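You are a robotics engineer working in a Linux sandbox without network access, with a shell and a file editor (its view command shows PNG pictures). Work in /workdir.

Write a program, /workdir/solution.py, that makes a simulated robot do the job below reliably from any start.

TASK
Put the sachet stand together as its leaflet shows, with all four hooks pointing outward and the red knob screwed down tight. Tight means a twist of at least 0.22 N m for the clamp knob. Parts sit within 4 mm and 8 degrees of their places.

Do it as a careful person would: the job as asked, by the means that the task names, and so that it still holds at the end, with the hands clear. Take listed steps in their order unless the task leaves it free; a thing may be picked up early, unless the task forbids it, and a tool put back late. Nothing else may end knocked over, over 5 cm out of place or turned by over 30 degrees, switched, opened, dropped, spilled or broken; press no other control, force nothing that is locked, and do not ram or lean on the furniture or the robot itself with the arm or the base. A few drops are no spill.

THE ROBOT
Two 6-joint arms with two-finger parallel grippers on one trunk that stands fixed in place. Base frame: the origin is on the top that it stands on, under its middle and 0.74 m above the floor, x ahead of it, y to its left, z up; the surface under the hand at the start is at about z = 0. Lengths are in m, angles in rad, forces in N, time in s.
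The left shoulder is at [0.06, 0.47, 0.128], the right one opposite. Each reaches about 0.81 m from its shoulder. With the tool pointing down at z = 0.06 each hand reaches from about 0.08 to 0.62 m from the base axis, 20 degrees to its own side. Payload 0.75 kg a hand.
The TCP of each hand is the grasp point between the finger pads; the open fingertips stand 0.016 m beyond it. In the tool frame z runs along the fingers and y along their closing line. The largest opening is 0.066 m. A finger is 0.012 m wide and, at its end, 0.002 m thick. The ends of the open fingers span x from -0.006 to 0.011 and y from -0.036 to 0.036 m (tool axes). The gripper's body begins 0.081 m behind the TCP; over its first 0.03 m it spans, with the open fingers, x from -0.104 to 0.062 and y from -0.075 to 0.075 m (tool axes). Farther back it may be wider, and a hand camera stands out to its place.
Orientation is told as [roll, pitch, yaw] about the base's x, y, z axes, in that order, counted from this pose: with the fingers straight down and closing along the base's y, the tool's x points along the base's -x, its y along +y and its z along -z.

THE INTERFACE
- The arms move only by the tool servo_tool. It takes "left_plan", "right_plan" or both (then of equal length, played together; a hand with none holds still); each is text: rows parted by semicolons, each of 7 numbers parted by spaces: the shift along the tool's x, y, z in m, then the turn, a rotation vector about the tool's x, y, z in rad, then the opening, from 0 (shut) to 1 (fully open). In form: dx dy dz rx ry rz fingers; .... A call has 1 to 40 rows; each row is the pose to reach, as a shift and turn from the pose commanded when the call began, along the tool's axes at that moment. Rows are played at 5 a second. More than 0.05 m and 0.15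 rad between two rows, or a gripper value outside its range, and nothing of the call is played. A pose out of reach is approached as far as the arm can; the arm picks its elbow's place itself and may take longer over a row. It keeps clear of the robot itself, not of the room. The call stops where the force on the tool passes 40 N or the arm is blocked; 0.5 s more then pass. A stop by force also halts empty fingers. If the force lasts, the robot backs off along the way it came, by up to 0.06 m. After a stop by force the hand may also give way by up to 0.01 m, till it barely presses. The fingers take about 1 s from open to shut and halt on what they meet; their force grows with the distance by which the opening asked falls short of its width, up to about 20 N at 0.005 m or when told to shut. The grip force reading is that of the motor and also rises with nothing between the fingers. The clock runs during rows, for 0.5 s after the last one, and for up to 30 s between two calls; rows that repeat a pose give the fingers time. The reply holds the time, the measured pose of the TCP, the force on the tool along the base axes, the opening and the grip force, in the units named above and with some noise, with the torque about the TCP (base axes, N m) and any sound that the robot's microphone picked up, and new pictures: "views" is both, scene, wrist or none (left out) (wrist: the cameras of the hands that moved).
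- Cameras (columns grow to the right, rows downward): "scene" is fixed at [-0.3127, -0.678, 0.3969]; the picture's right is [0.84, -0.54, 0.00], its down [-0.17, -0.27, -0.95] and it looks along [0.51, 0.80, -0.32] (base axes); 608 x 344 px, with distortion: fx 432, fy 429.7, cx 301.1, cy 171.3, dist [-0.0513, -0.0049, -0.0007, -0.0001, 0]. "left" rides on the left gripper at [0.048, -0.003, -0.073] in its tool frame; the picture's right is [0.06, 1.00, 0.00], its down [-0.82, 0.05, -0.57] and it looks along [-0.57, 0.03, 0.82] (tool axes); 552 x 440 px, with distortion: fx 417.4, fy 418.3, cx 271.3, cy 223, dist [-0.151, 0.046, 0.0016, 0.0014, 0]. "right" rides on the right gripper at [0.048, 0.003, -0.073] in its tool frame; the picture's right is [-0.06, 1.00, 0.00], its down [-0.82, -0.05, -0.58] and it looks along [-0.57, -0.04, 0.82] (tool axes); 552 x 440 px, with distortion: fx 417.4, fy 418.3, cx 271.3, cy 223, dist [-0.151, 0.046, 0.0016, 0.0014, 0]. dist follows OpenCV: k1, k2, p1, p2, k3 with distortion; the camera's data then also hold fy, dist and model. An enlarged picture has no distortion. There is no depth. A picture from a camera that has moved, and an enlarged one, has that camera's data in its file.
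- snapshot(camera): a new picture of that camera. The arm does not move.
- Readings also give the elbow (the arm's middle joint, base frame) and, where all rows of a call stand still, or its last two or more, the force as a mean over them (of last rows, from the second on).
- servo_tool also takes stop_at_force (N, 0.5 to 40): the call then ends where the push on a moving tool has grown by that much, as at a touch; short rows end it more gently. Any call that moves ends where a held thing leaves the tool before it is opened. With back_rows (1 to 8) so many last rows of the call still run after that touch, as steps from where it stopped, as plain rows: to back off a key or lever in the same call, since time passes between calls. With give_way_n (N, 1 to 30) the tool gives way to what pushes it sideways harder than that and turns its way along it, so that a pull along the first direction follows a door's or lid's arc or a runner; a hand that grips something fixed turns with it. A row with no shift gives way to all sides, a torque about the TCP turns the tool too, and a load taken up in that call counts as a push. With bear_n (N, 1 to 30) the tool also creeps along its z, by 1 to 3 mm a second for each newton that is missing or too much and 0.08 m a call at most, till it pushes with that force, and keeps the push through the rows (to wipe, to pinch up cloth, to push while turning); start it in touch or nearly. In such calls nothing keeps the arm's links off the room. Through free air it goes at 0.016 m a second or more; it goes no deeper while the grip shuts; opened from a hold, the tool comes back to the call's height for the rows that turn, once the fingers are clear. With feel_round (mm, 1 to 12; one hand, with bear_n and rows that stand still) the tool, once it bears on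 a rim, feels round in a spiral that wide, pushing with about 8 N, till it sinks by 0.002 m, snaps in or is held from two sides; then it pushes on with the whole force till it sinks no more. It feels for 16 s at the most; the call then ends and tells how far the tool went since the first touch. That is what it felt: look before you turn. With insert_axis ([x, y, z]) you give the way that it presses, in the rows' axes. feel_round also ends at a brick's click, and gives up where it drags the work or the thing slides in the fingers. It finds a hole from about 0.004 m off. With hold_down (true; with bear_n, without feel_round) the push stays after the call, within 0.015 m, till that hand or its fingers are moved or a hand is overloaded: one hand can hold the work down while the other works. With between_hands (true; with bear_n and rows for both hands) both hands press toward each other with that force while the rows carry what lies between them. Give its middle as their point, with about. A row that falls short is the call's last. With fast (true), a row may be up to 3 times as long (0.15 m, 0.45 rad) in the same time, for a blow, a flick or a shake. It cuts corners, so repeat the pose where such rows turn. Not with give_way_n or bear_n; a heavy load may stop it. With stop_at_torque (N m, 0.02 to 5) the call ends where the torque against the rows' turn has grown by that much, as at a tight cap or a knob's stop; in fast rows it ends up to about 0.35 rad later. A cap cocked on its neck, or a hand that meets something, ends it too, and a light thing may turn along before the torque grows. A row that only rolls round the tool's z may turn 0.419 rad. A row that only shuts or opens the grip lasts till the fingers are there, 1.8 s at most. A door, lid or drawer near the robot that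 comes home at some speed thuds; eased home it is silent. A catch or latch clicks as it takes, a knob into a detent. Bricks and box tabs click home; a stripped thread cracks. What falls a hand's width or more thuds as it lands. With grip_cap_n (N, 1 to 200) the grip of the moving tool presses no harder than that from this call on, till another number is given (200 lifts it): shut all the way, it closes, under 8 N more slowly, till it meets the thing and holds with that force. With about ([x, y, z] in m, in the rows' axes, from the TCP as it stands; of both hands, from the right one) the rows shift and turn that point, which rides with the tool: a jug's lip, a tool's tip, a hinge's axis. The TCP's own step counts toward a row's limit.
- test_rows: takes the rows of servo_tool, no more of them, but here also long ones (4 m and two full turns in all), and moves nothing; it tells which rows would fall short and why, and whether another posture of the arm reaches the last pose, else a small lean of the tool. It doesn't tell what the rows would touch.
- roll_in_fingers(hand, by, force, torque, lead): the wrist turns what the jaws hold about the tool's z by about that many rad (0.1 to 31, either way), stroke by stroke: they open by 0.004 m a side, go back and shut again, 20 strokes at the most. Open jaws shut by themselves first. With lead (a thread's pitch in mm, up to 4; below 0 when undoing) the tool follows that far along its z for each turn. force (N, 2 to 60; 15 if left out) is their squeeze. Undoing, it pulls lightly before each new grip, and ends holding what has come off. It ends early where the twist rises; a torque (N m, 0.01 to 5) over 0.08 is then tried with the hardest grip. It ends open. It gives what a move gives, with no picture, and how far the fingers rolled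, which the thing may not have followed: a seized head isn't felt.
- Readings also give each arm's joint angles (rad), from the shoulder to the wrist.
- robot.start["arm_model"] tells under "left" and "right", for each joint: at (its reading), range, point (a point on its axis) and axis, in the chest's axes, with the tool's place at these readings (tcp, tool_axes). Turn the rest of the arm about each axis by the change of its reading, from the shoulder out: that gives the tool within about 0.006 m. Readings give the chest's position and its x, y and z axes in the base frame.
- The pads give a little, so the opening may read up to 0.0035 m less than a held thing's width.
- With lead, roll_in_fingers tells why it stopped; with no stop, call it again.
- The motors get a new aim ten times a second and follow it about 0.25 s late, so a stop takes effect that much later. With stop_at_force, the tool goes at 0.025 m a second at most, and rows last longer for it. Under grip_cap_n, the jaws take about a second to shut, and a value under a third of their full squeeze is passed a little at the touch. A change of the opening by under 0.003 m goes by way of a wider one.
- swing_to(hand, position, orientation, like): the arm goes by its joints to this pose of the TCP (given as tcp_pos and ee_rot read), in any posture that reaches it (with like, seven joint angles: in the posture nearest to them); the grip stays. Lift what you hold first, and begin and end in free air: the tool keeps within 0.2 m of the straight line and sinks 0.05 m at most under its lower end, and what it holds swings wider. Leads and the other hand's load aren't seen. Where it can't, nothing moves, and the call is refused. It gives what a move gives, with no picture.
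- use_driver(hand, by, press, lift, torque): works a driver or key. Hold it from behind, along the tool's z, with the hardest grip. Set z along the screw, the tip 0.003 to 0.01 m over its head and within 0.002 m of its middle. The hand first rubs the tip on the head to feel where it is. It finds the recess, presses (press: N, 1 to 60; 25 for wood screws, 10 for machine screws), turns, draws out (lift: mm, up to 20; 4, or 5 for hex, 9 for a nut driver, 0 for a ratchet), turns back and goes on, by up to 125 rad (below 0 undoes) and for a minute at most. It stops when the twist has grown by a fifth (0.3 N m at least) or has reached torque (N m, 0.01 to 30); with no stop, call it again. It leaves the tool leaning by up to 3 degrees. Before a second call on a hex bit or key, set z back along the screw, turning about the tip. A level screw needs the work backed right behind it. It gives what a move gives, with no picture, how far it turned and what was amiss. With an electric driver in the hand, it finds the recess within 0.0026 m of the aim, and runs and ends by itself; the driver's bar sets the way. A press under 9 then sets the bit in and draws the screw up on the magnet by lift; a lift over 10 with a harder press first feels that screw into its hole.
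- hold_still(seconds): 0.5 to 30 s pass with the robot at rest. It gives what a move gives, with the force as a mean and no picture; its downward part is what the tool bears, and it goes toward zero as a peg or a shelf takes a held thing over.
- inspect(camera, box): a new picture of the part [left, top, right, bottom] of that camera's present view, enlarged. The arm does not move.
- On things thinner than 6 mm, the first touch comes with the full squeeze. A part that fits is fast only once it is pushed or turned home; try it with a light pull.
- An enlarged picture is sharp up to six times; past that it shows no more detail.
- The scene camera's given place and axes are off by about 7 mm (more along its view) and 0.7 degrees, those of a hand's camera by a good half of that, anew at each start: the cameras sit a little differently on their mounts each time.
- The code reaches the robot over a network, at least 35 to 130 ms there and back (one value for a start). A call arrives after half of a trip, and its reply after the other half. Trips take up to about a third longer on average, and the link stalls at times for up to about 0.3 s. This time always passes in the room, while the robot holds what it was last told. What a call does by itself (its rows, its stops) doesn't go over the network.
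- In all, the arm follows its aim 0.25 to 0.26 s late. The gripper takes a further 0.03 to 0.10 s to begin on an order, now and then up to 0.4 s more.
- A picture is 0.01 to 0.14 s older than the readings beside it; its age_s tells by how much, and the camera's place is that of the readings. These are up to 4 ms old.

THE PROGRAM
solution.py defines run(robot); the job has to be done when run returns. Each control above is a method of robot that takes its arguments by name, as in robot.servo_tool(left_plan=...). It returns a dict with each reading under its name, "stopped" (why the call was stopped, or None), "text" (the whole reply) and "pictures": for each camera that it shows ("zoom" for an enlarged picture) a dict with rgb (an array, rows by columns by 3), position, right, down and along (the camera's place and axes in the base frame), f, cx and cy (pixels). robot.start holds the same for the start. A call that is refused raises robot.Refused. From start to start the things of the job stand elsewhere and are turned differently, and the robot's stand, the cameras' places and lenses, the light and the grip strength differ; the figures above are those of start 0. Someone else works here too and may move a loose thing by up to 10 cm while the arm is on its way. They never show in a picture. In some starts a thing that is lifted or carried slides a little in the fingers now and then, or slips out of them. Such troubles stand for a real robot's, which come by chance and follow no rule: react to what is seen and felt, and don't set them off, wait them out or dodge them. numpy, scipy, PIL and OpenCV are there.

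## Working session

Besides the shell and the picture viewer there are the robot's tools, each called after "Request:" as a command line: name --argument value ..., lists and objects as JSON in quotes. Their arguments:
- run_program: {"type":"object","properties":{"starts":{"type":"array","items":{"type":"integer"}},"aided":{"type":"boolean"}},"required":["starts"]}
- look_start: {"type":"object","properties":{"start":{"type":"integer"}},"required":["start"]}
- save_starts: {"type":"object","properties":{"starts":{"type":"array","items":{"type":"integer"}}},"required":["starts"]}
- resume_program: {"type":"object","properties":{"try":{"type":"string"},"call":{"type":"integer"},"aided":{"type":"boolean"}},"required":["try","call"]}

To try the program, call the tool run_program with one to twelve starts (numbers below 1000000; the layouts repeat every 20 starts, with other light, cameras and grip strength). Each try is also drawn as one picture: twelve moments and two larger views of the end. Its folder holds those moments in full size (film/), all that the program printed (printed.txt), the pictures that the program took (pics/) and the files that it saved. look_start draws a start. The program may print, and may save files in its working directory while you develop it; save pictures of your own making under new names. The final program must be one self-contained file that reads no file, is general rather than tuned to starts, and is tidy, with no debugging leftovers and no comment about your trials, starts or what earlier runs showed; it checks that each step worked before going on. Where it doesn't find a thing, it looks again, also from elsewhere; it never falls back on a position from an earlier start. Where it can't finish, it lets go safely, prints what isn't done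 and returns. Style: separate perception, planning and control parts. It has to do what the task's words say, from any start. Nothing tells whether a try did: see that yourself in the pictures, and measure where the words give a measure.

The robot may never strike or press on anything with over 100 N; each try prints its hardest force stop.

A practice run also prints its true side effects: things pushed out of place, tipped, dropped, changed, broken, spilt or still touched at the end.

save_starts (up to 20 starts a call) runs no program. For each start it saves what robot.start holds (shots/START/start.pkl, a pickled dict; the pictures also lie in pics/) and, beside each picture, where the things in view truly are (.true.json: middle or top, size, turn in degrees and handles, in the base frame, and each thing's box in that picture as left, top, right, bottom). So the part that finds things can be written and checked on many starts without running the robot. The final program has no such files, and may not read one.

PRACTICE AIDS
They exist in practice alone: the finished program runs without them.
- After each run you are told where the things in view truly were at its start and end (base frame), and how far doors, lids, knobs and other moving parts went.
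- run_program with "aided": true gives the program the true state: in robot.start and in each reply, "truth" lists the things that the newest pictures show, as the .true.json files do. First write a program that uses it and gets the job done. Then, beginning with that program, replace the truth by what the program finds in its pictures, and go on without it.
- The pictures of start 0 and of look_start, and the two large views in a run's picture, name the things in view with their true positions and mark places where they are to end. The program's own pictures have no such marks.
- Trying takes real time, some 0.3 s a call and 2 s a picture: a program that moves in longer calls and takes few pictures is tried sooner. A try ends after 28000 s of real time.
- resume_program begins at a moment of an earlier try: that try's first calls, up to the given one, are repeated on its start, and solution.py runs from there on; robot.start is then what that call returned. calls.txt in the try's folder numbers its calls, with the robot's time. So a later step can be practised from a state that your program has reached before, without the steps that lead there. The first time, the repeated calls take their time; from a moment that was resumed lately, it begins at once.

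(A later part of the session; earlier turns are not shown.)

View /workdir/runs/027_start108/film.png

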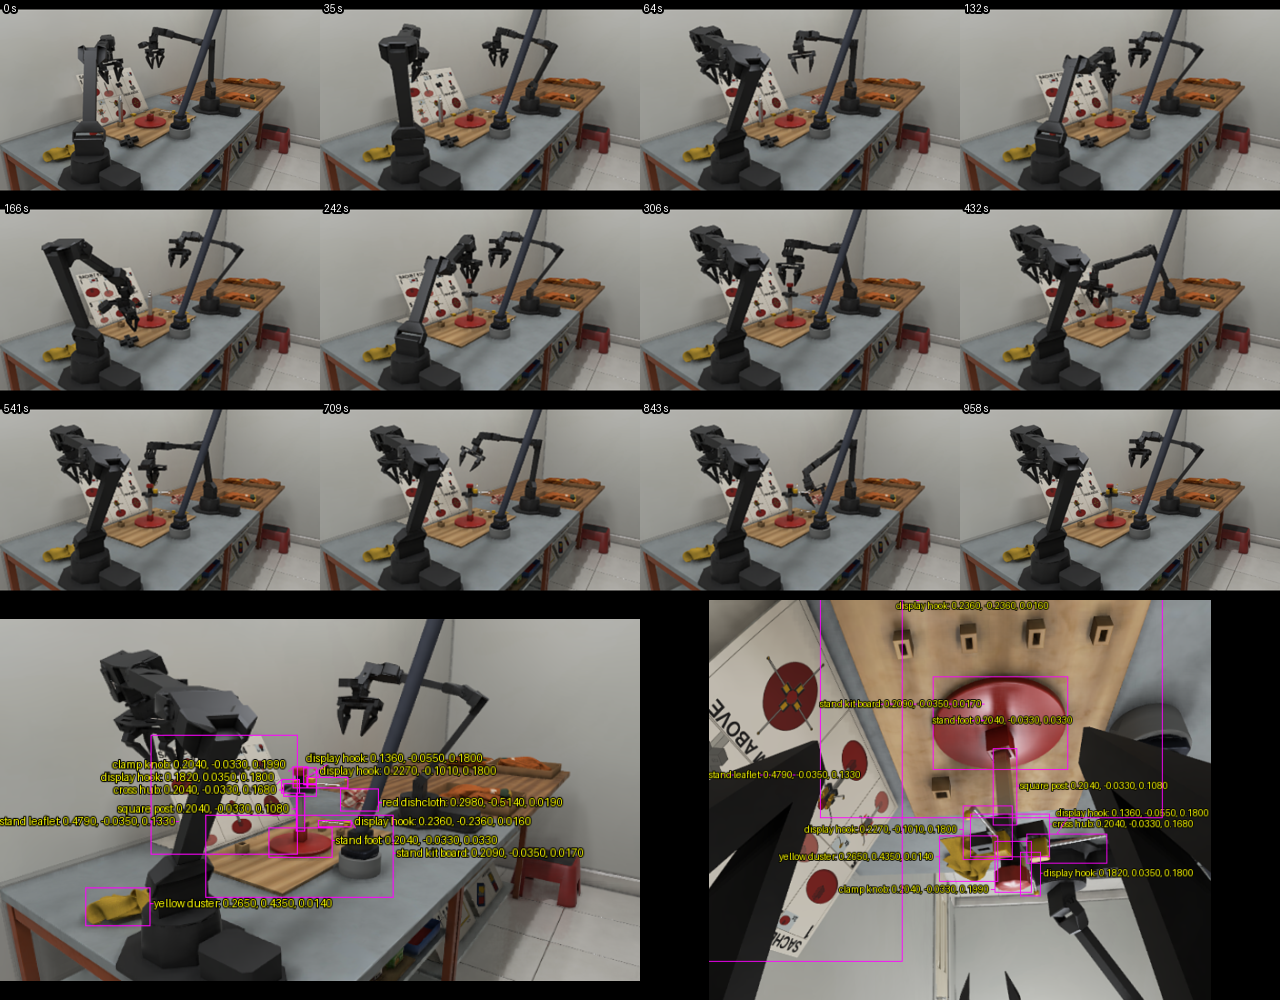

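```bash
cd /workdir && ls runs/027_start108 && ls runs/027_start108/pics | wc -l && ls runs/027_start108/pics | head -30 && cat runs/027_start108/printed.txt | tail; cut -c1-160 runs/027_start108/calls.txt | head -20; cut -c1-160 runs/027_start108/calls.txt | tail -60
```

```text
calls.txt
film
film.png
pics
printed.txt
solution.py
432
000_left.json
000_left.png
000_right.json
000_right.png
000_scene.json
000_scene.png
006_scene.json
006_scene.png
009_left.json
009_left.png
013_left.json
013_left.png
017_left.json
017_left.png
021_left.json
021_left.png
025_left.json
025_left.png
029_left.json
029_left.png
032_right.json
032_right.png
036_right.json
036_right.png
040_right.json
040_right.png
044_right.json
044_right.png
048_right.json
048_right.png
Giving up: a hook cannot be found.
Not done: hook not in place.
1 1.1 s swing_to
2 3.9 s servo_tool
3 4.9 s swing_to
4 7.8 s servo_tool
5 7.8 s snapshot
6 10.7 s servo_tool
7 11.8 s hold_still
8 11.9 s snapshot
9 17.5 s servo_tool
10 18.6 s hold_still
11 18.7 s snapshot
12 24.1 s servo_tool
13 25.2 s hold_still
14 25.3 s snapshot
15 28.8 s servo_tool
16 29.9 s hold_still
17 30.0 s snapshot
18 34.2 s servo_tool
19 35.3 s hold_still
20 35.4 s snapshot
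513 856.8 s hold_still
514 856.9 s inspect
515 857.1 s inspect
516 857.2 s snapshot
517 870.5 s servo_tool
518 872.0 s servo_tool
519 873.1 s hold_still
520 873.2 s inspect
521 873.3 s inspect
522 873.5 s snapshot
523 878.8 s servo_tool
524 879.9 s servo_tool
525 881.0 s hold_still
526 881.1 s snapshot
527 882.9 s servo_tool
528 884.3 s servo_tool
529 885.4 s hold_still
530 885.5 s snapshot
531 887.1 s servo_tool
532 888.7 s servo_tool
533 890.4 s servo_tool
534 891.6 s servo_tool
535 892.8 s servo_tool
536 895.0 s servo_tool
537 896.1 s hold_still
538 896.2 s inspect
539 896.4 s inspect
540 896.5 s snapshot
541 900.6 s servo_tool
542 902.2 s servo_tool
543 907.4 s servo_tool
544 908.5 s hold_still
545 908.6 s inspect
546 908.7 s inspect
547 908.9 s snapshot
548 917.0 s servo_tool
549 918.0 s servo_tool
550 919.1 s servo_tool
551 920.2 s hold_still
552 920.3 s inspect
553 920.4 s inspect
554 920.5 s snapshot
555 929.0 s servo_tool
556 930.1 s hold_still
557 930.2 s inspect
558 930.4 s inspect
559 930.5 s snapshot
560 938.0 s servo_tool
561 939.1 s hold_still
562 939.2 s inspect
563 939.4 s inspect
564 939.5 s snapshot
565 944.7 s servo_tool
566 946.8 s servo_tool
567 947.9 s hold_still
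568 948.0 s inspect
569 948.1 s inspect
570 948.3 s inspect
571 956.4 s servo_tool
572 958.0 s servo_tool
```

```bash
cd /workdir && cat src/45_eyes*
```

```text
# ======================================================================================
# Perception: finding the things
# ======================================================================================

KIT_AREA, STRAY_AREA = ((-0.09, 0.52), (-0.42, 0.43)), ((-0.21, 0.64), (-0.66, 0.67))  # ranges of x and y
FLAT = spread((30, 30, 0.2), (0.1, 0.1, 10))
RESTING, LEANING = spread((20, 20, 2.5), (6, 6, 20)), spread(10, 20)


def grid(xs, ys, step):
    return np.array([(x, y, 0) for x in np.arange(*xs, step) for y in np.arange(*ys, step)])


def area_of(part):
    """Where a part may be: with the kit at first, farther off once it has been moved."""
    return STRAY_AREA if part.first_seen else KIT_AREA


def within(area, point):
    return all(low < number < high for number, (low, high) in zip(point, area))


def slide(view, body, reach, blockers=(), step=5.0, coarse=2):
    """Shift a body on its level, by up to reach in m, to where a view shows it best; returns the score."""
    outline = view.outline(body, blockers, step)
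    if len(outline.points) < 8:
        return 0.0
    middle = apply(body.frame, outline.points.mean(0))
    pixels, score = best_shift([outline], reach * view.scale(middle), coarse)
    body.frame = shift(view.on_level(view.pixels(middle) + pixels, middle[2])[0] - middle) @ body.frame
    return score * np.sqrt(len(outline.points))


def aim_camera(view, bodies, reach, rolls=(0,), coarse=2):
    """Turn a camera, by up to reach in pixels, to where its picture shows the bodies best."""
    start, tries = view.camera.frame, []
    for roll in rolls:
        view.camera.frame = start @ turn(Z, roll * DEG)
        pixels, score = best_shift([view.outline(body, bodies, 3 + coarse) for body in bodies], reach, coarse)
        tries.append((score, view.camera.frame @ aligning(np.r_[pixels / view.focal, 1], Z)))
    view.camera.frame = max(tries, key=lambda found: found[0])[1]


def best_fit(part, frames, views, blockers, sigma=RESTING):
    """Fit a part from each of some poses, leave it at the one that the views bear out best and return its outlines."""
    tries = []
    for frame in frames:
        part.frame = frame
        showing = [view for view in views if view.shows(apply(frame, part.shape.probes[::7]), border=0).any()]
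        outlines = fit([(view, part) for view in showing], [Tie(part, sigma)], blockers, (6, 4, 3, 2), 4)
        tries.append((evidence(outlines), support(outlines), part.frame))
    _, share, part.frame = max(tries, key=lambda found: found[0])
    return share


def likeliest(part, frames, view, reach, blockers, count=4, step=5.0):
    """The poses, out of many and after sliding them, that agree best with a view."""
    tries = []
    for part.frame in frames:
        tries.append((slide(view, part, reach, blockers, step, 3), part.frame))
    return [frame for _, frame in sorted(tries, key=lambda found: -found[0])[:count]]


def patches(view, paint):
    """Middles and areas, in pixels, of the patches of a paint."""
    mask = ((view.tint[..., paint - 1] > 0.6) & view.searched()).astype(np.uint8)
    _, _, stats, middles = cv2.connectedComponentsWithStats(cv2.morphologyEx(mask, cv2.MORPH_OPEN, np.ones((3, 3))))
    return zip(middles[1:], stats[1:, cv2.CC_STAT_AREA])


def leads(world, part, views):
    """Where to search for a part, best first: a view, places in it and how far around each."""
    kind, found = part.kind, []
    known = [Body(body.shape, body.frame, 2 * MM) for body in world.things(world.board, world.foot, part)]
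    for view in views:
        if kind.paint == PLAIN:
            places = grid(*area_of(part), 0.06) + 0.02 * Z
            places = places[view.shows(places, [world.leaflet, TRUNK_BASE], 0)]
            merit = len(places) * view.scale(world.foot.centre) ** 2
            gaps = cv2.distanceTransform(np.uint8(~view.searched()), cv2.DIST_L2, 3)
            places = [place for place, (u, v) in zip(places, view.pixels(places).astype(int))
                      if gaps[v, u] < 0.025 * view.scale(place)]
            found += [(merit, view, places, 0.036)] if places else []
        else:
            for middle, area in patches(view, kind.paint):
                place = view.on_level(middle, 0.04 if kind is KNOB else 0.02)[0]
                if (within(area_of(part), place) and 80 < area / (view.scale(place) * MM) ** 2 < 2500
                        and view.shows(view.on_level(middle, 0.012), known, 0)[0]):
                    found.append((area, view, [place], 0.03))
    return [lead[1:] for lead in sorted(found, key=lambda lead: -lead[0])]


def guesses(world, part, views, blockers):
    """For each lead, the few resting poses that suit its view best."""
    kind = part.kind
    yaws = [turn(Z, yaw) for yaw in np.arange(0, kind.period, 6.5 * MM / kind.shape.radius)]
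    for view, places, reach in leads(world, part, views):
        frames = [shift(*place[:2], world.level(place)) @ yaw @ stance
                  for place in places for yaw in yaws for stance in kind.stances]
        frames = likeliest(part, frames, view, reach, blockers, 12)
        yield frames[:3] + likeliest(part, [world.rested(kind, frame) for frame in frames], view, 0.015, blockers)


def shaken(part, views, blockers):
    """The pose of a part that may lean on something: the best of many fits, each from around the best one so far."""
    views = sorted(views, key=lambda view: -view.outline(part, blockers).heeded.sum())[:4]
    study, best, pivot = Study(blockers), None, shift(part.shape.centre)
    for number, size in enumerate(np.linspace(1, 0.2, 90)):
        part.frame = best.frames[part] if best else part.frame
        tie = Tie(part, size * LEANING, frame=part.frame @ part.kind.twins[number % len(part.kind.twins)], pivot=pivot)
        attempt = study.attempt(views, [part], [tie], number and 2 * number + 1)
        best = attempt if not best or attempt.evidence > best.evidence else best
    return best.frames[part]


def search(world, part, new_views, views, least=CONVINCING):
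    """Find a loose part where it is thought to be or anywhere in the new views.

    Returns the share of its outlines that all views bear out; its pose is None where no find has more than least.
    """
    kind, blockers, best = part.kind, world.things(part), (least, None)
    present = [] if part.frame is None else [[part.frame]]
    for frames in itertools.chain(present, guesses(world, part, new_views, blockers)):
        share = best_fit(part, frames, views, blockers)
        if share > 0.35:
            twins = [part.frame @ twin for twin in kind.twins]
            share = best_fit(part, twins + [world.rested(kind, frame) for frame in twins], views, blockers)
        log("search", kind.name, round(share, 2), tw(part.frame))  #D
        if part.first_seen and len(views) > 1 and share > 0.25:
            resting, leaning_share = part.frame, best_fit(part, [shaken(part, views, blockers)], views, blockers)
            log("  shaken", round(leaning_share, 2), tw(part.frame))  #D
            share, part.frame = (leaning_share, part.frame) if leaning_share > share + 0.03 else (share, resting)
        known = any(distance(part.frame, body.frame) < 0.01 for body in blockers)
        if share > best[0] and within(area_of(part), part.centre) and not known:
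            best = share, part.frame
        part.frame = None
        if best[0] > SURE:
            break
    part.frame = best[1]
    return best[0]


def find_furniture(world, view):
    """First, rough places of the foot, the board and the leaflet; tells whether the view bears them out."""
    rough, shares = spread((30, 30, 8), (0.7, 0.7, 5)), {}
    for part in world.parts:
        part.frame = None
    for part in (world.foot, world.board, world.leaflet):
        if part is world.leaflet:
            height, places = 0.0, grid((0.25, 0.36), (-0.1, 0.11), 0.05) + world.board.frame[:3, 3] * (1, 1, 0)
        else:
            height, places = BOARD_HEIGHT, grid((0.1, 0.46), (-0.2, 0.21), 0.05)
        blockers = world.things()
        frames = likeliest(part, [shift(place + height * Z) for place in places], view, 0.04, blockers, step=7)
        shares[part] = best_fit(part, frames, [view], blockers, rough)
        part.frame = shift(*part.frame[:2, 3], height) @ turn(Z, heading(part.frame[:, 0]))
        log(part.kind.name, round(shares[part], 2), tw(part.frame))  #D
    world.post.frame = world.board.frame @ POST_HOLDER
    return min(shares[world.foot], shares[world.board]) > CONVINCING - 0.1


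class Calibration:
    """Pictures of the board, from which the joints' offsets and the cameras' true places are worked out."""

    def __init__(self, world, scene_camera):
        self.world = world
        self.views, self.finger_sights = [], []
        self.ties = [Tie(scene_camera, spread(8, 0.7))]
        for hand in world.hands:
            self.ties += [OffsetTie(hand), Tie(hand.mount, spread(4, 0.35))]

    def add_fingers(self, hand, picture):
        """A camera's mount shows in where it sees its own fingertips."""
        view, tips = View(picture, hand.mount), Body(fingertip_outline(hand.opening), np.eye(4))
        tie, tries = Tie(hand.mount, spread(4, 0.35)), []
        for depth in np.arange(-14, 15, 4) * MM:
            hand.mount.frame = tie.frame @ shift(depth * Z)
            pixels, score = best_shift([view.outline(tips, step=3)], 40)
            tries.append((score, hand.mount.frame @ shift(*-pixels / view.scale(FINGERTIP), 0)))
        hand.mount.frame = max(tries, key=lambda found: found[0])[1]
        fit([(view, tips)], [tie], step=3)
        log("fingers", hand.side, tw(inv(tie.frame) @ hand.mount.frame))  #D
        self.finger_sights.append((view, tips))

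    def add(self, view, hand=None):
        """Lay a view on the landmarks and work all out anew; a view that does not show them is left out."""
        world = self.world
        loose = [world.board, world.foot, world.post, world.leaflet]
        landmarks = [TRUNK_BASE, *loose]
        ties = self.ties + ([ArmTie(view.camera, hand, spread(0.4, 0.06))] if hand else [])
        before = [(subject, copy.copy(vars(subject))) for subject in [tie.subject for tie in ties] + loose]
        aim_camera(view, landmarks, 70, (-3, 0, 3), 4)
        sights = [(seen, body) for seen in [view, *self.views] for body in landmarks] + self.finger_sights
        standing = [Tie(part, FLAT) for part in loose] + [Tie(world.post, spread(0.7, 3), world.board, POST_HOLDER)]
        outlines = fit(sights, ties + standing, world.things(), (12, 7, 4, 2, 2), 7)
        log("view", hand and hand.side, [round(support([o]), 2) for o in outlines[:5]], round(support(outlines[:4]), 2))  #D
        if support(outlines[:len(landmarks)]) < (0.45 if hand else 0.62):
            for subject, state in before:
                vars(subject).update(state)
            return False
        self.views.append(view)
        self.ties = ties
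        return True


# ======================================================================================
# Perception: keeping track
# ======================================================================================

RESTING_CAMERA, WORKING_CAMERA = spread(1.5, 0.2), spread(3, 0.7)
IN_HAND, SLID = spread((2.5, 0.7, 2.5), (3, 5, 2)), spread((7, 1, 7), (15, 25, 8))
ON_TABLE, IN_OTHER_HAND = spread((4, 4, 1.5), (3, 3, 6)), spread(4, 2.5)
PLAY = {FOOT: spread((1.5, 1.5, 0.3), (0.1, 0.1, 2)), POST: spread((0.3, 0.3, 0.6), (1, 1, 2)),
        HUB: spread(0.4, (1, 1, 3)), KNOB: spread((0.5, 0.5, 0.6), (1, 1, 15)), HOOK: spread(0.4, (2, 2, 3))}


class Eyes:
    """Takes pictures and brings the world up to date with them."""

    def __init__(self, robot, world):
        self.robot, self.world = robot, world
        self.lenses = robot.start["pictures"]
        self.scene_camera = Body(None, camera_frame(self.lenses["scene"]))
        self.first_views = []

    def steady(self):
        reply = self.robot.hold_still(seconds=0.5)
        for hand in self.world.hands:
            hand.read(reply)

    def view(self, hand=None, around=None, radius=0.075):
        """A new view from a hand or the scene camera; enlarged around a point, or None if that is out of sight."""
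        name = hand.side if hand else "scene"
        camera = Body(None, hand.tool @ hand.mount.frame if hand else self.scene_camera.frame)
        screens = [body for other in self.world.hands if other is not hand for body in other.bodies()]
        riders = [body for body in hand.bodies() if body.shape not in (HOUSING, CAMERA_CASE)] if hand else []
        if around is None:
            return View(self.robot.snapshot(camera=name)["pictures"][name], camera, screens, riders)
        wide = View(self.lenses[name], camera, screens, riders)
        if not wide.shows(around + 0.4 * radius * np.r_[np.eye(3), -np.eye(3)], [TRUNK_BASE, TRUNK], 8).any():
            return None
        half = min(radius * wide.scale(around) / wide.size[1], 0.49) * wide.size
        middle = np.clip(wide.pixels(around)[0], half, wide.size - half)
        window = np.r_[middle - half, middle + half].astype(int).tolist()
        picture = self.robot.inspect(camera=name, box=window)["pictures"]["zoom"]
        nominal = hand.nominal_tool(hand.q) @ hand.nominal_mount if hand else camera_frame(self.lenses[name])
        camera.frame = camera.frame @ pose(nominal[:3, :3].T @ camera_frame(picture)[:3, :3])
        return View(picture, camera, screens, riders)

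    def wide_views(self):
        self.steady()
        return [self.view(hand) for hand in (None, *self.world.hands)]

    def news(self, view, part):
        """Narrow a view down to where a part that has moved may be: what has changed, less the other parts."""
        earlier = min(self.first_views, key=lambda other: distance(other.camera.frame, view.camera.frame))
        if part.first_seen and distance(earlier.camera.frame, view.camera.frame) < 0.02:
            others = [other for other in self.world.kit if other.frame is not None]
            view.heeded = (view.changes(earlier) | view.covered([part.first_seen], 7)) & ~view.covered(others, 0)
        return view

    def close_views(self, point, radius, hands):
        return [view for view in (self.view(hand, point, radius) for hand in hands) if view]

    def studied(self, hand, point, radius, enlarge):
        """Views of a point from the side and, last, from a hand; with ties that let their cameras be a little off."""
        self.steady()
        sides = self.close_views(point, radius, (None, self.world.other(hand)))
        own = enlarge and self.view(hand, point, radius) or self.view(hand)
        return {**{view: Tie(view.camera, RESTING_CAMERA) for view in sides}, own: Tie(own.camera, WORKING_CAMERA)}

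    def lay_on_stand(self, cameras, without=None):
        """A study in which the cameras are measured against the stand, whose parts have some play."""
        foot, *others = stand = [part for part in self.world.stand() if part is not without]
        upright = shift(*foot.frame[:2, 3], BOARD_HEIGHT) @ turn(Z, heading(foot.frame[:, 0]))
        play = [Tie(foot, PLAY[FOOT], frame=upright)]
        play += [Tie(part, PLAY[part.kind], part.parent, part.seat) for part in others]
        study = Study(self.world.things(), [*cameras.values(), *play])
        for view, tie in cameras.items():
            study.add([view], stand, [tie] if study.outlines else [tie, *play], 8)
        if not study.outlines:
            shot(list(cameras), stand, self.world.things(), "lost")  #D
            self.find_stand()
            raise Setback("the stand is not where it was")
        return study

    def find_stand(self):
        stand, foot, before = self.world.stand(), self.world.foot, self.world.foot.frame
        views, blockers = self.wide_views(), self.world.things(*stand)
        frames = [shift(step) @ before for step in grid((-0.1, 0.11), (-0.1, 0.11), 0.05)]
        frames = [frame @ turn(Z, yaw * DEG) for frame in likeliest(foot, frames, views[0], 0.04, blockers, 2, 7)
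                  for yaw in range(-30, 31, 10)]
        if best_fit(foot, frames, views, blockers, FLAT) < CONVINCING:
            foot.frame = before
        log("stand moved", tw(inv(before) @ foot.frame))  #D
        for part in stand[1:]:
            part.frame = foot.frame @ inv(before) @ part.frame

    def conclude(self, study, hand, cameras):
        """Finish a study and correct the hand's pose by what it shows of the hand's camera."""
        study.polish()
        tie = list(cameras.values())[-1]
        hand.correct(tie.subject.frame @ inv(tie.frame) @ hand.fix)
        shot(list(cameras), list({outline.body for outline in study.outlines}), study.blockers, "load" if hand.load else "seat")  #D
        log("   fix", hand.side, tw(inv(hand.tool_at(hand.q)) @ hand.fix @ hand.tool), [tw(inv(tie.frame) @ tie.subject.frame) for tie in cameras.values()][:-1])  #D

    def follow_part(self, part, hand, sigma):
        """Correct the pose of a part that a hand is about to take, and that should be about where it was."""
        self.steady()
        before, view = part.frame, self.view(hand)
        study = Study(self.world.things())
        seen = study.add([view], [part], [Tie(part, sigma)], 12)
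        log("follow", part.kind.name, tw(inv(before) @ part.frame))  #D
        shot([view], [part], self.world.things(), "follow")  #D
        if not seen:
            search(self.world, part, [view], [view], SURE)
        if not seen or distance(before, part.frame) > 0.015:
            raise Setback(f"the {part.kind.name} is not where it was")

    def follow_load(self, hand, tip=None):
        """Measure how a hand holds its load, which may have slid; with its tip near the stand, also against that."""
        part = hand.load
        cameras = self.studied(hand, part.centre if tip is None else apply(part.frame, tip), 0.075, False)
        if not hand.grasp.grips(hand.opening):
            raise Setback(f"the {part.kind.name} has left the hand")
        study = Study(self.world.things(), cameras.values()) if tip is None else self.lay_on_stand(cameras)
        camera, held = list(cameras)[-1].camera, inv(hand.mount.frame) @ hand.grip
        pads = inv(hand.grip) @ shift(FINGERTIP - 4 * MM * Z)
        part.frame = camera.frame @ held
        firm, slid = ([Tie(part, sigma, camera, held, pads)] for sigma in (IN_HAND, SLID))
        if not study.add(list(cameras), [part], firm, 10, slid):
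            shot(list(cameras), [part], study.blockers, "unseen")  #D
            raise Setback(f"the {part.kind.name} is not seen in the hand")
        study.polish()
        log("load", part.kind.name, tw(inv(pads) @ inv(held) @ inv(camera.frame) @ part.frame @ pads))  #D
        hand.grip = hand.mount.frame @ inv(camera.frame) @ part.frame
        self.conclude(study, hand, cameras)

    def follow_seated(self, hand, part, parent, leeway):
        """How far a part that may be up to leeway high or low is from its seat; None if it is not seen there."""
        middle = apply(parent.frame @ part.seat, part.shape.centre)
        cameras = self.studied(hand, middle, max(0.075, 1.4 * part.shape.radius), True)
        study = self.lay_on_stand(cameras, part)
        part.frame = parent.frame @ part.seat
        tie = Tie(part, PLAY[part.kind] + spread((0.5, 0.5, leeway / 2 / MM), 1), parent, part.seat)
        if not study.add(list(cameras), [part], [tie], 16):
            shot(list(cameras), [part], study.blockers, "unseen")  #D
            part.frame = part.parent = None
            return None
        self.conclude(study, hand, cameras)
        log("seat", part.kind.name, tw(inv(parent.frame @ part.seat) @ part.frame))  #D
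        return twist_of(inv(parent.frame @ part.seat) @ part.frame)
```

```bash
cd /workdir && cat src/80_task*
```

```text
# ======================================================================================
# The job: moving about and handling the parts
# ======================================================================================

# Poses of the left hand, mirrored for the right: place, the camera's heading, the tool's lean and where it leans to.
WATCH_POSE = ((0.24, 0.34, 0.29), -88, 26, -88)
SURVEY_POSES = [((0.22, 0.33, 0.3), -70, 0, 0), ((0.33, 0.16, 0.29), 70, 28, -50), ((0.27, 0.14, 0.28), -70, 14, -30),
                ((0.2, 0.16, 0.28), -115, 15, -150), ((0.27, 0.3, 0.29), 175, 8, 60), WATCH_POSE]
LAST_LOOK = 0.02  # how far short of a grasp a hand checks its aim
MOST_SEARCHES = 3


def viewpoint(hand, place, yaw, lean, towards):
    mirror = np.sign(hand.shoulder[1])
    axis = np.cross(turn(Z, mirror * towards * DEG)[:3, 0], Z)
    return shift(np.multiply(place, (1, mirror, 1))) @ turn(axis, lean * DEG) @ turn(Z, mirror * yaw * DEG) @ pose(DOWN)


class Handling:
    """Joins the eyes, the planner and the arms to look about, and to take, pass and lay down parts."""

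    def __init__(self, robot):
        self.world = World(robot.start)
        self.eyes = Eyes(robot, self.world)
        self.planner = Planner(self.world)
        self.arms = {hand: Arm(robot, hand, self.world.hands) for hand in self.world.hands}

    def move(self, hand, tool):
        self.arms[hand].leave()
        hand.correct(IDENTITY)
        self.arms[hand].travel(self.planner.route(hand, hand.joints(tool)), 0.6 if hand.load else 1.0)

    def park(self, hand):
        tool = viewpoint(hand, *WATCH_POSE)
        if distance(hand.tool, tool) > 0.03:
            self.move(hand, tool)
        if not hand.load and self.arms[hand].opening < FULL_OPENING:
            self.arms[hand].set_fingers(FULL_OPENING)

    def park_both(self):
        for hand in self.world.hands:
            self.park(hand)

    def tour(self):
        """Go to each of the survey poses and yield the hand and its view."""
        for hand in self.world.hands:
            for place in SURVEY_POSES:
                self.move(hand, viewpoint(hand, *place))
                self.eyes.steady()
                yield hand, self.eyes.view(hand)

    def survey(self):
        """Calibrate the arms and the cameras on the board, and find the parts."""
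        world, eyes = self.world, self.eyes
        world.board.searches += 1
        if world.board.searches > MOST_SEARCHES:
            raise Impasse("the kit cannot be made out")
        calibration = Calibration(world, eyes.scene_camera)
        for hand in world.hands:
            calibration.add_fingers(hand, eyes.lenses[hand.side])
            self.move(hand, viewpoint(hand, *SURVEY_POSES[0]))
        overview = eyes.view()
        overview.camera = eyes.scene_camera
        firsts = itertools.chain([overview], (view for _, view in self.tour()))
        if not any(find_furniture(world, view) and calibration.add(overview) for view in firsts):
            raise Setback("the board and the foot are not seen")
        used = collections.Counter(hand for hand, view in self.tour() if calibration.add(view, hand))
        if min(used[hand] for hand in world.hands) < 3:
            raise Setback("too few views show the board")
        yaws = [turn(Z, yaw * DEG) for yaw in range(0, 90, 15)]
        best_fit(world.foot, [world.foot.frame @ yaw for yaw in yaws], calibration.views, world.things(), FLAT)
        log("offsets", [(hand.offsets.angles / DEG).round(1) for hand in world.hands])  #D
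        for part in (*world.hooks, world.knob, world.hub):
            search(world, part, calibration.views, calibration.views)
        shot(calibration.views, world.things(), world.things(), "survey")  #D
        eyes.first_views = calibration.views
        for part in world.parts:
            part.first_seen = None if part.frame is None else Body(part.shape, part.frame)

    def spot(self, part, new_views, views):
        """Search the new views for a loose part, and check a doubtful find in enlarged pictures."""
        if CONVINCING - 0.15 < search(self.world, part, new_views, views, CONVINCING - 0.15) < SURE:
            close = self.eyes.close_views(part.centre, 1.3 * part.shape.radius + 0.02, (None, *self.world.hands))
            search(self.world, part, close, close, CONVINCING + 0.05)
        return part.frame is not None

    def find(self, part):
        """Look for a loose part from where the hands rest, then from all around."""
        self.park_both()
        views = [self.eyes.news(view, part) for view in self.eyes.wide_views()]
        if not self.spot(part, views, views):
            for _, view in self.tour():
                views.append(self.eyes.news(view, part))
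                if self.spot(part, [view], views):
                    break
            else:
                search(self.world, part, views, views)
        shot(views, [part], self.world.things(), "find")  #D
        self.park_both()

    def take(self, hand, part, grasp, sigma=ON_TABLE):
        """Go to a part, correct the aim by eye on the way in and grip it."""
        arm = self.arms[hand]
        self.move(hand, part.frame @ grasp.frame @ shift(-STAND_OFF * Z))
        arm.set_fingers(FULL_OPENING)
        arm.way_out = hand.tool
        for back, speed, within in ((LAST_LOOK, 0.5, (1.5, 2.5)), (0.0, 0.25, (0.9, 0.9))):
            self.eyes.follow_part(part, hand, sigma)
            tool = part.frame @ grasp.frame @ shift(-back * Z)
            if back:
                arm.set_fingers(grasp.opening)
            arm.glide(tool, speed)
            arm.settle(tool, within=within, tries=3)
        arm.set_fingers(0)
        log("closed", hand.side, round(hand.opening * 1e3, 1), round(grasp.width * 1e3, 1))  #D
        if not grasp.grips(hand.opening):
            arm.set_fingers(grasp.opening)
            raise Setback(f"the fingers missed the {part.kind.name}")
        offset = twist_of(inv(hand.tool) @ part.frame @ grasp.frame) * (1, 0, 1, 0, 1, 0)
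        hand.load, hand.grasp, hand.grip, hand.attempts = part, grasp, frame_of(offset) @ inv(grasp.frame), 0

    def let_go(self, hand):
        arm = self.arms[hand]
        hand.load, arm.way_out = None, hand.tool @ shift(-STAND_OFF * Z)
        arm.set_fingers(hand.grasp.opening)
        arm.leave()

    def pick(self, hand, part, grasp):
        """Take a part up; if it does not come along as it should, leave it where it was."""
        self.park(self.world.other(hand))
        self.take(hand, part, grasp)
        arm, rest = self.arms[hand], part.frame
        try:
            arm.way_out = shift(LIFT) @ hand.tool
            arm.leave()
            self.eyes.follow_load(hand)
            shortfall = LIFT[2] + rest[2, 3] - part.frame[2, 3]
            if shortfall > 6 * MM:
                arm.glide(shift(shortfall * Z) @ hand.tool, 0.3)
        except Setback:
            if grasp.grips(hand.opening):
                arm.glide(shift(rest[:3, 3] - part.frame[:3, 3]) @ hand.tool, 0.15, free=False)
            self.let_go(hand)
            part.frame = rest
            raise

    def sees_load(self, hand):
        try:
            self.eyes.follow_load(hand)
        except Setback:
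            return False
        return True

    def hand_over(self, giver, grasp, tool):
        taker, part = self.world.other(giver), giver.load
        self.park(taker)
        self.move(giver, tool)
        if not self.sees_load(giver) and not giver.grasp.grips(giver.opening):
            raise Setback(f"the {part.kind.name} has left the hand")
        giver.load = None
        try:
            self.take(taker, part, grasp, IN_OTHER_HAND)
        except Setback:
            giver.load, part.frame = part, giver.tool @ giver.grip
            self.planner.doubt(taker, grasp)
            raise
        self.arms[taker].way_out = None
        self.let_go(giver)
        self.eyes.follow_load(taker)
        self.park(giver)

    def set_down(self, hand, finishes):
        """Lay a load down, from as low as its hold allows, where it can best be taken up again."""
        arm, part = self.arms[hand], hand.load
        self.park(self.world.other(hand))
        for drop in np.array([0, 6, 15, 30, 60]) * MM:
            frame = self.planner.resting_place(hand, finishes, drop)
            if frame is not None:
                break
        else:
            raise Setback(f"there is no place to put the {part.kind.name} down")
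        self.move(hand, shift(LIFT + drop * Z) @ frame @ inv(hand.grip))
        self.sees_load(hand)
        arm.way_out, tool = hand.tool, shift(drop * Z) @ frame @ inv(hand.grip)
        with contextlib.suppress(Setback):  # a load that has slid touches down early and stops the arm
            arm.glide(shift(8 * MM * Z) @ tool, 0.2)
            arm.settle(shift(8 * MM * Z) @ tool, within=(2, 1.5), tries=2)
            arm.glide(shift(-2 * MM * Z) @ tool, 0.1, free=False)
        self.let_go(hand)
        part.frame = self.world.rested(part.kind, part.frame)


# ======================================================================================
# The job: building parts in
# ======================================================================================

MOST_STEPS, MOST_ATTEMPTS = 80, 3
STROKE = 5.5  # how far the wrist turns the knob with one grip
TIGHT, TIGHT_ENOUGH = 0.38, 0.3  # readings of the twist, which include the wrist's friction
WRIST_STIFFNESS = 12.8  # N m per rad


class Insertion:
    """Takes the part in a hand into a seat on its parent."""

    def __init__(self, handling, hand, parent, seat):
        self.handling, self.hand, self.parent, self.seat = handling, hand, parent, seat
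        self.arm, self.part, self.joint = handling.arms[hand], hand.load, JOINTS[hand.load.kind]

    def tool(self, offset):
        """The hand's pose with the part at an offset from its seat."""
        tool = self.parent.frame @ self.seat @ shift(offset) @ inv(self.hand.grip)
        return self.hand.eased(tool, apply(self.hand.grip, self.joint.tip))

    def look(self):
        """Where the part's tip truly is, counted from where it has to end."""
        self.handling.eyes.follow_load(self.hand, self.joint.tip)
        log("miss", ((apply(inv(self.parent.frame @ self.seat) @ self.part.frame, self.joint.tip) - self.joint.tip) * 1e3).round(1), tw(inv(self.parent.frame @ self.seat) @ self.part.frame)[3:])  #D
        return apply(inv(self.parent.frame @ self.seat) @ self.part.frame, self.joint.tip) - self.joint.tip

    def line_up(self):
        self.look()
        for _ in range(4):
            self.arm.settle(self.tool(self.joint.start), apply(self.hand.grip, self.joint.tip), (0.5, 1.2), 5)
            miss = self.look() - self.joint.start
            if np.hypot(*miss[:2]) < 0.9 * MM and miss[2] < 2.5 * MM:
                break

    def lower(self, height, speed):
        self.arm.glide(self.tool(height * Z), speed, free=False)
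        return self.look()

    def enter(self):
        """Lower the part gently until its tip is in the seat; tells whether it is."""
        for depth in (4.5, 6, 8):
            miss = self.lower(self.joint.entry - depth * MM, 0.08)
            inside = miss[2] < self.joint.entry - 1.5 * MM
            if inside or np.hypot(*miss[:2]) > 3 * MM:
                break
        return inside

    def ease(self, height):
        """Free a part that jams: press lightly and lead it round in a small circle."""
        offsets = [3 * MM * quarter[:3, 0] + (height - 4 * MM) * Z for quarter in QUARTERS]
        self.arm.travel(self.hand.joints([self.tool(offset) for offset in offsets + offsets[:1]]), 0.1, free=False)

    def sink(self):
        """Push the part home; tells whether it got there."""
        height, most = 0.0, max(self.joint.seated, 0.3 * self.joint.entry)
        for depth in (2, 5, 9):
            if height > most:
                self.ease(height)
            height = self.lower(-depth * MM, 0.15)[2]
            if height < 0.7 * self.joint.seated:
                break
        return height < most

    def run(self):
        self.handling.park(self.handling.world.other(self.hand))
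        self.handling.move(self.hand, self.tool(self.joint.hover))
        for _ in range(3):
            self.arm.way_out = self.tool(self.joint.hover)
            self.line_up()
            if self.enter() and self.sink():
                return
            self.arm.glide(self.tool(self.joint.start + 4 * MM * Z), 0.15)
        raise Setback(f"the {self.part.kind.name} does not go home")


class Threading(Insertion):
    """Sets the knob on the stud with the wrist wound back, so that the first stroke catches the thread."""

    def run(self):
        roll = self.hand.roll(self.hand.joints(self.tool(0 * Z)))
        self.seat = self.seat @ turn(Z, roll + STROKE / 2)
        super().run()
        self.arm.roll(STROKE)


class Job(Handling):
    """Works through the leaflet; after a setback it takes stock and goes on from what it finds."""

    def next_step(self):
        """The parts that come next in the leaflet, their parent and the seats that are still free."""
        world = self.world
        for part, parent in ((world.post, world.foot), (world.hub, world.post), (world.knob, world.hub)):
            if not part.parent:
                return [part], parent, JOINTS[part.kind].seats
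        taken = [id(hook.seat) for hook in world.hooks if hook.parent]
        return ([hook for hook in world.hooks if not hook.parent], world.hub,
                [seat for seat in JOINTS[HOOK].seats if id(seat) not in taken])

    def confirm(self, hand, part, parent):
        """Count a part as built in if it is seen in its seat, and as loose if not."""
        joint = JOINTS[part.kind]
        miss = self.eyes.follow_seated(hand, part, parent, joint.entry)
        sits = (miss is not None and miss[2] < joint.seated
                and np.hypot(*miss[:2]) < 2.5 * MM and np.hypot(*miss[3:5]) < 7 * DEG)
        part.parent = parent if sits else None
        self.planner.daring *= not sits
        return sits

    def deliver(self, hand, parent, seats):
        """Build a hand's load in, or pass it on to a hold that allows that; a hold that keeps failing is given up."""
        part, hopeful = hand.load, hand.attempts < MOST_ATTEMPTS
        hand.attempts += 1
        if part.kind is HOOK and any(seat is part.seat for seat in seats):
            seats = [part.seat]
        goals = [parent.frame @ seat for seat in seats]
        choice = self.planner.placing(hand, goals) if hopeful else None
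        if choice is None:
            finishes = self.planner.final_costs(part, goals)
            meeting = hopeful and self.planner.meeting(hand, finishes)
            log("pass on", len(finishes), meeting and gname(meeting[0]))  #D
            if meeting:
                self.hand_over(hand, *meeting)
            else:
                self.set_down(hand, finishes)
                self.planner.doubt(hand, hand.grasp)
            return
        part.seat = seats[choice]
        (Threading if part.kind is KNOB else Insertion)(self, hand, parent, part.seat).run()
        self.let_go(hand)
        if not self.confirm(hand, part, parent):
            raise Setback(f"the {part.kind.name} is not seen in its seat")

    def knob_gap(self, hand):
        """Measure how far the knob stands above the hub."""
        knob, hub = self.world.knob, self.world.hub
        if self.eyes.follow_seated(hand, knob, hub, 4 * MM) is None:
            raise Setback("the knob is not seen on the stud")
        seen = inv(hub.frame) @ knob.frame
        knob.seat = shift(seen[2, 3] * Z) @ turn(Z, heading(seen[:, 0]))
        log("knob gap", round((seen[2, 3] - HUB_HALF) * 1e3, 1))  #D
        return seen[2, 3] - HUB_HALF

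    def turn_home(self, hand, gap):
        """One stroke on the knob, in small steps where it nears the hub; tells whether it has come tight."""
        arm = self.arms[hand]
        free_run = np.clip((gap - 0.4 * MM) / THREAD_PITCH * 2 * np.pi, 0, STROKE)
        twists = []
        for angle in [free_run] + [0.15] * int((STROKE - free_run) / 0.15):
            arm.roll(angle)
            twists.append(hand.twist)
            if hand.twist > TIGHT or sum(twist > TIGHT_ENOUGH for twist in twists) > 3:
                log("twists", np.round(twists, 2))  #D
                return True
        log("twists", np.round(twists, 2))  #D
        return False

    def centre_play(self, hand):
        """Tightening leaves the post against one side of its socket; ease it back without loosening the knob."""
        self.arms[hand].roll(-hand.twist / WRIST_STIFFNESS)
        for _ in range(3):
            if hand.twist > -0.04:
                self.arms[hand].roll(-1.5 * DEG)
                log("back", round(hand.twist, 2))  #D

    def tighten(self):
        world, knob = self.world, self.world.knob
        hand, grasp = self.planner.screwing()
        arm, gaps = self.arms[hand], []
        self.park(world.other(hand))
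        self.move(hand, knob.frame @ grasp.frame @ shift(-STAND_OFF * Z))
        arm.way_out = hand.tool
        while len(gaps) < 4 or gaps[-1] < gaps[-4] - THREAD_PITCH / 2:
            arm.set_fingers(0.9 * FULL_OPENING)
            arm.roll(-STROKE / 2 - hand.roll(arm.present_aim()))
            gaps.append(self.knob_gap(hand))
            axis, height = world.hub.frame[:3, 2], grasp.frame[2, 3]
            tool = pose(aligning(hand.tool[:3, 2], -axis)[:3, :3] @ hand.tool[:3, :3], apply(knob.frame, height * Z))
            arm.way_out = tool @ shift(-STAND_OFF * Z)
            if distance(hand.tool, tool) > 0.01:
                arm.glide(tool, 0.3)
            arm.settle(tool, 0 * Z, (0.8, 1.5), 3)
            arm.set_fingers(0)
            if not grasp.grips(hand.opening):
                break
            hand.load, hand.grasp, hand.grip = knob, grasp, inv(hand.tool) @ knob.frame
            try:
                arm.glide(shift(-5 * MM * Z) @ hand.tool, 0.2, free=False)
                world.knob_tight = self.turn_home(hand, gaps[-1]) and gaps[-1] < 2 * THREAD_PITCH
                if world.knob_tight:
                    self.centre_play(hand)
                    break
            finally:
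                hand.load, arm.way_out = None, hand.tool @ shift(-STAND_OFF * Z)
                arm.set_fingers(0.9 * FULL_OPENING)
        arm.set_fingers(0.9 * FULL_OPENING)
        arm.leave()
        if not world.knob_tight:
            self.planner.doubt(hand, grasp)
            raise Setback("the knob does not come tight")
        world.knob_tight = self.knob_gap(hand) < THREAD_PITCH

    def locate(self, part, parent):
        """Look for a part whose place is not known, first in the seat to which it was on its way."""
        part.searches += 1
        if part.seat is not None:
            self.park_both()
            if any(self.confirm(hand, part, parent) for hand in self.world.hands):
                return
        if part.frame is None:
            self.find(part)

    def fetch(self, parts, parent, seats):
        """Take up the one of the parts that had best come next."""
        try:
            part, (hand, grasp), choice = self.planner.next_pick(parts, [parent.frame @ seat for seat in seats])
        except Impasse:
            if any(part.searches >= MOST_SEARCHES for part in parts):
                raise
            self.planner.daring = 0.0
            for part in parts:
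                part.frame = None
            return
        part.searches = 0
        for loose in parts:
            loose.seat = None
        try:
            self.pick(hand, part, grasp)
        except Setback:
            self.planner.doubt(hand, grasp)
            raise
        part.seat = seats[choice]

    def advance(self):
        """Do the next thing that the state of the work calls for."""
        world = self.world
        parts, parent, seats = self.next_step()
        loaded = [hand for hand in world.hands if hand.load]
        missing = [part for part in parts if part.frame is None and part.searches < MOST_SEARCHES]
        found = [part for part in parts if part.frame is not None]
        if not self.eyes.first_views:
            self.survey()
        elif world.knob.parent and not world.knob_tight:
            self.tighten()
        elif loaded:
            self.deliver(loaded[0], parent, seats)
        elif missing:
            self.locate(missing[0], parent)
        elif found:
            self.fetch(found, parent, seats)
        else:
            raise Impasse(f"a {parts[0].kind.name} cannot be found")

    def recover(self):
        """Get the hands clear and find out what they still hold; what is held in an unknown way is put down."""
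        for hand in self.world.hands:
            self.arms[hand].leave()
        for hand in self.world.hands:
            part = hand.load
            if part and not self.sees_load(hand):
                if hand.opening > EMPTY_OPENING:
                    with contextlib.suppress(Setback):
                        self.arms[hand].glide(shift(LIFT) @ hand.tool, 0.3)
                    if self.sees_load(hand):
                        continue
                    self.set_down(hand, {})
                hand.load = part.frame = None

    def review(self):
        """Look at the finished stand from where the hands rest; a hook that has left its slot counts as loose again."""
        self.park_both()
        for hook in self.world.hooks:
            any(self.confirm(hand, hook, self.world.hub) for hand in self.world.hands)

    def assemble(self):
        troubled = False
        for _ in range(MOST_STEPS):
            checkpoint(self, "step")  #D
            try:
                if troubled:
                    troubled = False
                    self.recover()
                if self.world.undone():
                    self.advance()
                else:
                    self.review()
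                    if not self.world.undone():
                        return
            except (Setback, np.linalg.LinAlgError) as setback:
                log("SETBACK", setback)  #D
                troubled = True

    def withdraw(self):
        """Put down what is still held and take the hands away."""
        for hand in self.world.hands:
            try:
                if hand.load:
                    self.set_down(hand, {})
                self.park(hand)
            except Setback as setback:
                print(f"The {hand.side} hand could not withdraw: {setback}.")


def run(robot):
    job = Job(robot)
    try:
        job.assemble()
    except Exception as reason:  # whatever the cause, the hands have to let go safely
        log(_tb.format_exc())  #D
        print(f"Giving up: {reason}.")
    job.withdraw()
    if job.world.undone():
        print(f"Not done: {', '.join(job.world.undone())}.")
```

```bash
cd /workdir && cat dev/replay.py | head -80; cat dev/build.py; ls dev tmp | head -150
```

```text
# offline replay of recorded calls from a checkpoint:  job=replay('012_start4',167,call); then call perception code
exec(open('/workdir/dev/lib.py').read())
_w=open('/workdir/dev/wrap.py').read()
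exec(_w[_w.index('_SKIP ='):_w.index('def checkpoint')]); _T=[0,0,0]
exec(_w[_w.index('def shot'):_w.index('class _Recorder')].replace('"s%03d_%02d_%s.jpg"','"/workdir/tmp/shots/s%03d_%02d_%s.jpg"'))
os.makedirs('/workdir/tmp/shots',exist_ok=True)
_cache={}
class Replay:
    class Refused(Exception): pass
    def __init__(s,run):
        d=glob.glob('/workdir/runs/'+run+'*')[0]
        if d not in _cache: _cache.clear(); _cache[d]=calls_of(d)
        s.C=_cache[d]; s.start=fat(s.C[0][2]); s.k=0
        s.first=sum(1 for l in open(d+'/calls.txt') if l.strip()[:1].isdigit())-(len(s.C)-1)
    def goto(s,call):
        "to just before the last hold_still at or before this call"
        s.k=call-s.first; _T[1]=call
        while s.C[s.k][0]!='hold_still': s.k-=1
        s.k-=1
    def hold_still(s,**kw):
        s.k+=1
        while s.C[s.k][0]!='hold_still': s.k+=1
        return s.C[s.k][2]
    def picture(s,name,camera):
        k=s.k+1
        while k<len(s.C) and s.C[k][0] in('snapshot','inspect'):
            if s.C[k][0]==name and s.C[k][1]['camera']==camera: return fat(s.C[k][2])
            k+=1
        raise KeyError
    def snapshot(s,camera): return s.picture('snapshot',camera)
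    def inspect(s,camera,box): return s.picture('inspect',camera)
_view=Eyes.view
def _safe(s,*a):
    try: return _view(s,*a)
    except KeyError: return None
Eyes.view=_safe
def replay(run,ck,call=None):
    R=Replay(run); job=Job(R)
    state,n=pickle.load(open(glob.glob('/workdir/runs/'+run+'*')[0]+'/ck%03d.pkl'%ck,'rb'))
    for o,d in zip(_objects(job),state): vars(o).update({k:_unpack(job,v) for k,v in d.items()})
    R.goto(ck if call is None else call); job.R=R
    return job
#!/usr/bin/env python3
"""build.py [final | extra.py]: concatenates src/ into solution.py"""
import glob,sys,re
src=''.join(open(f).read()+'\n' for f in sorted(glob.glob('/workdir/src/[0-9]*.py')))
if sys.argv[1:]==['final']:
    src='\n'.join(l for l in src.split('\n') if not l.rstrip().endswith('#D'))
    src=re.sub(r'\n+(?=# ={80,}\n# [A-Z])','\n\n\n',src).rstrip()+'\n'
else:
    for f in sys.argv[1:]: src+='\n'+open(f).read()
    src+=open('/workdir/dev/wrap.py').read()
open('/workdir/solution.py','w').write(src); compile(src,'solution.py','exec'); print(src.count('\n'),'lines')
dev:
base.py
build.py
cal.py
cal_finger.py
cal_finger2.py
cal_foot.py
cal_hook.py
cal_hook2.py
cal_hub.py
cal_knob.py
cal_leaf.py
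cal_rest.py
ed.py
errfit.py
kin0.py
lagdata.py
lagfit.py
lib.py
lint.py
mock.py
mont.py
plot.py
refind.py
replay.py
stack.py
sum.py
t_survey.py
tri.py
truth.py
ts.py
wrap.py

tmp:
a.png
b.png
c.png
drift.py
e1.py
e2.py
e3.py
e4.py
e5.py
err3.pkl
exp.py
exp_drop.py
exp_res.py
fing.pkl
k2.py
lag.pkl
lf.py
log0.txt
log1.txt
log10.txt
log15.txt
log16.txt
log19.txt
log2.txt
log5.txt
log6.txt
log7.txt
log8.txt
log9.txt
m0.png
m1.png
m1.txt
m2.txt
mkresume.py
o1.txt
o2.txt
ps.txt
shots
src_017
src_018
src_020
src_026
src_ctx3
src_ctx4
src_ctx5
survey_poses.py
t1.py
t2.py
t3.py
t4.py
t5.py
t6.py
t7.py
v.py
views0.pkl
views2.pkl
views5.pkl
views7.pkl
```

```bash
cd /workdir && cat dev/stack.py; cat dev/mont.py; ls runs/027_start108/pics/*.png | xargs -n1 basename | tr '\n' ' '; echo; awk '{print $1,$2,$4}' runs/027_start108/calls.txt | sed -n '50,572p' | awk '{ if (NR>1 && $2-p>7) print $0, "gap", $2-p; p=$2 }'
```

```text
#!/usr/bin/env python3
"""stack.py run pattern... [scale=] -> tmp/a.png"""
import sys,glob
from PIL import Image
args=sys.argv[2:]; sc=1
if args[-1].startswith('x'): sc=float(args.pop()[1:])
fs=[f for p in args for f in sorted(glob.glob(f'/workdir/runs/{sys.argv[1]}*/s{p}*.jpg'))]
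ims=[Image.open(f) for f in fs]; print([f.split('/')[-1] for f in fs])
x=y=h=0; pos=[]
for i in ims:
    if x and x+i.width>1800: x=0;y+=h;h=0
    pos.append((x,y)); x+=i.width; h=max(h,i.height)
W=Image.new('RGB',(max(p[0]+i.width for p,i in zip(pos,ims)),y+h))
for p,i in zip(pos,ims): W.paste(i,p)
W.resize((int(W.width*sc),int(W.height*sc)),Image.LANCZOS).save('/workdir/tmp/a.png')
import sys
from PIL import Image,ImageDraw
def mont(files,out,cols=3,scale=1.0):
    ims=[Image.open(f).convert('RGB') for f in files]
    ims=[i.resize((int(i.width*scale),int(i.height*scale)),Image.LANCZOS) for i in ims]
    w=max(i.width for i in ims);h=max(i.height for i in ims)
    W=Image.new('RGB',(w*cols,h*((len(ims)+cols-1)//cols)))
    for k,(i,f) in enumerate(zip(ims,files)):
        ImageDraw.Draw(i).text((4,4),f.split('/')[-1],fill='magenta')
        W.paste(i,((k%cols)*w,(k//cols)*h))
    W.save(out)
if __name__=='__main__':
    mont(sys.argv[4:],sys.argv[1],int(sys.argv[2]),float(sys.argv[3]))
000_left.png 000_right.png 000_scene.png 006_scene.png 009_left.png 013_left.png 017_left.png 021_left.png 025_left.png 029_left.png 032_right.png 036_right.png 040_right.png 044_right.png 048_right.png 052_right.png 057_left.png 062_left.png 069_zoom.png 070_zoom.png 071_left.png 075_zoom.png 076_zoom.png 077_left.png 085_zoom.png 086_zoom.png 087_left.png 090_zoom.png 091_zoom.png 092_left.png 096_zoom.png 097_zoom.png 098_left.png 102_zoom.png 103_zoom.png 104_zoom.png 110_left.png 114_left.png 120_zoom.png 121_zoom.png 122_left.png 126_zoom.png 127_zoom.png 128_left.png 136_zoom.png 137_zoom.png 138_left.png 141_zoom.png 142_zoom.png 143_left.png 146_zoom.png 147_zoom.png 148_left.png 153_zoom.png 154_zoom.png 155_zoom.png 159_left.png 164_left.png 171_zoom.png 172_left.png 176_zoom.png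 177_zoom.png 178_left.png 185_zoom.png 186_zoom.png 187_left.png 191_zoom.png 192_zoom.png 193_left.png 196_zoom.png 197_zoom.png 198_left.png 201_zoom.png 202_zoom.png 203_left.png 209_zoom.png 210_zoom.png 211_zoom.png 219_zoom.png 220_zoom.png 221_zoom.png 231_zoom.png 232_zoom.png 233_zoom.png 245_zoom.png 246_zoom.png 247_zoom.png 257_zoom.png 258_zoom.png 259_zoom.png 269_zoom.png 270_zoom.png 271_zoom.png 282_zoom.png 283_zoom.png 284_zoom.png 309_zoom.png 310_zoom.png 311_zoom.png 316_right.png 320_right.png 326_zoom.png 327_zoom.png 328_right.png 333_zoom.png 334_zoom.png 335_right.png 342_zoom.png 343_zoom.png 344_right.png 349_zoom.png 350_zoom.png 351_right.png 355_zoom.png 356_zoom.png 357_right.png 360_zoom.png 361_zoom.png 362_right.png 366_zoom.png 367_zoom.png 368_zoom.png 373_right.png 377_right.png 383_zoom.png 384_zoom.png 385_right.png 388_zoom.png 389_zoom.png 390_right.png 396_zoom.png 397_zoom.png 398_right.png 401_zoom.png 402_zoom.png 403_right.png 406_zoom.png 407_zoom.png 408_right.png 412_zoom.png 413_zoom.png 414_zoom.png 419_right.png 423_scene.png 424_left.png 425_right.png 428_left.png 431_left.png 434_left.png 437_left.png 440_left.png 444_left.png 447_right.png 450_right.png 453_right.png 456_right.png 459_right.png 463_right.png 465_scene.png 466_left.png 467_right.png 470_left.png 473_left.png 476_left.png 479_left.png 482_left.png 485_left.png 488_right.png 492_right.png 495_right.png 498_right.png 501_right.png 504_right.png 506_scene.png 507_left.png 508_right.png 511_left.png 514_left.png 517_left.png 520_left.png 523_left.png 526_left.png 529_right.png 533_right.png 536_right.png 539_right.png 542_right.png 545_right.png 550_right.png 554_right.png 559_zoom.png 560_zoom.png 561_right.png 565_zoom.png 566_zoom.png 567_right.png 571_left.png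 575_left.png 584_zoom.png 585_zoom.png 586_left.png 591_zoom.png 592_zoom.png 593_left.png 598_zoom.png 599_zoom.png 600_left.png 603_zoom.png 604_zoom.png 605_left.png 609_zoom.png 610_zoom.png 611_left.png 615_zoom.png 616_zoom.png 617_zoom.png 
58 132.2 servo_tool gap 7.3
103 184.8 servo_tool gap 7.9
149 241.5 servo_tool gap 9.4
278 431.7 servo_tool gap 21.8
294 456.5 servo_tool gap 10.5
332 512.7 servo_tool gap 10.2
348 534.4 servo_tool gap 7.1
376 578.4 servo_tool gap 10.9
407 630.5 servo_tool gap 8.8
422 665.8 hold_still gap 11.4
429 676.9 servo_tool gap 7.2
447 708.7 servo_tool gap 8
462 743.0 hold_still gap 10.5
469 754.2 servo_tool gap 7.4
487 787.0 servo_tool gap 8.8
502 842.8 servo_tool gap 32.5
517 870.5 servo_tool gap 13.3
548 917.0 servo_tool gap 8.1
555 929.0 servo_tool gap 8.5
560 938.0 servo_tool gap 7.5
571 956.4 servo_tool gap 8.1
```

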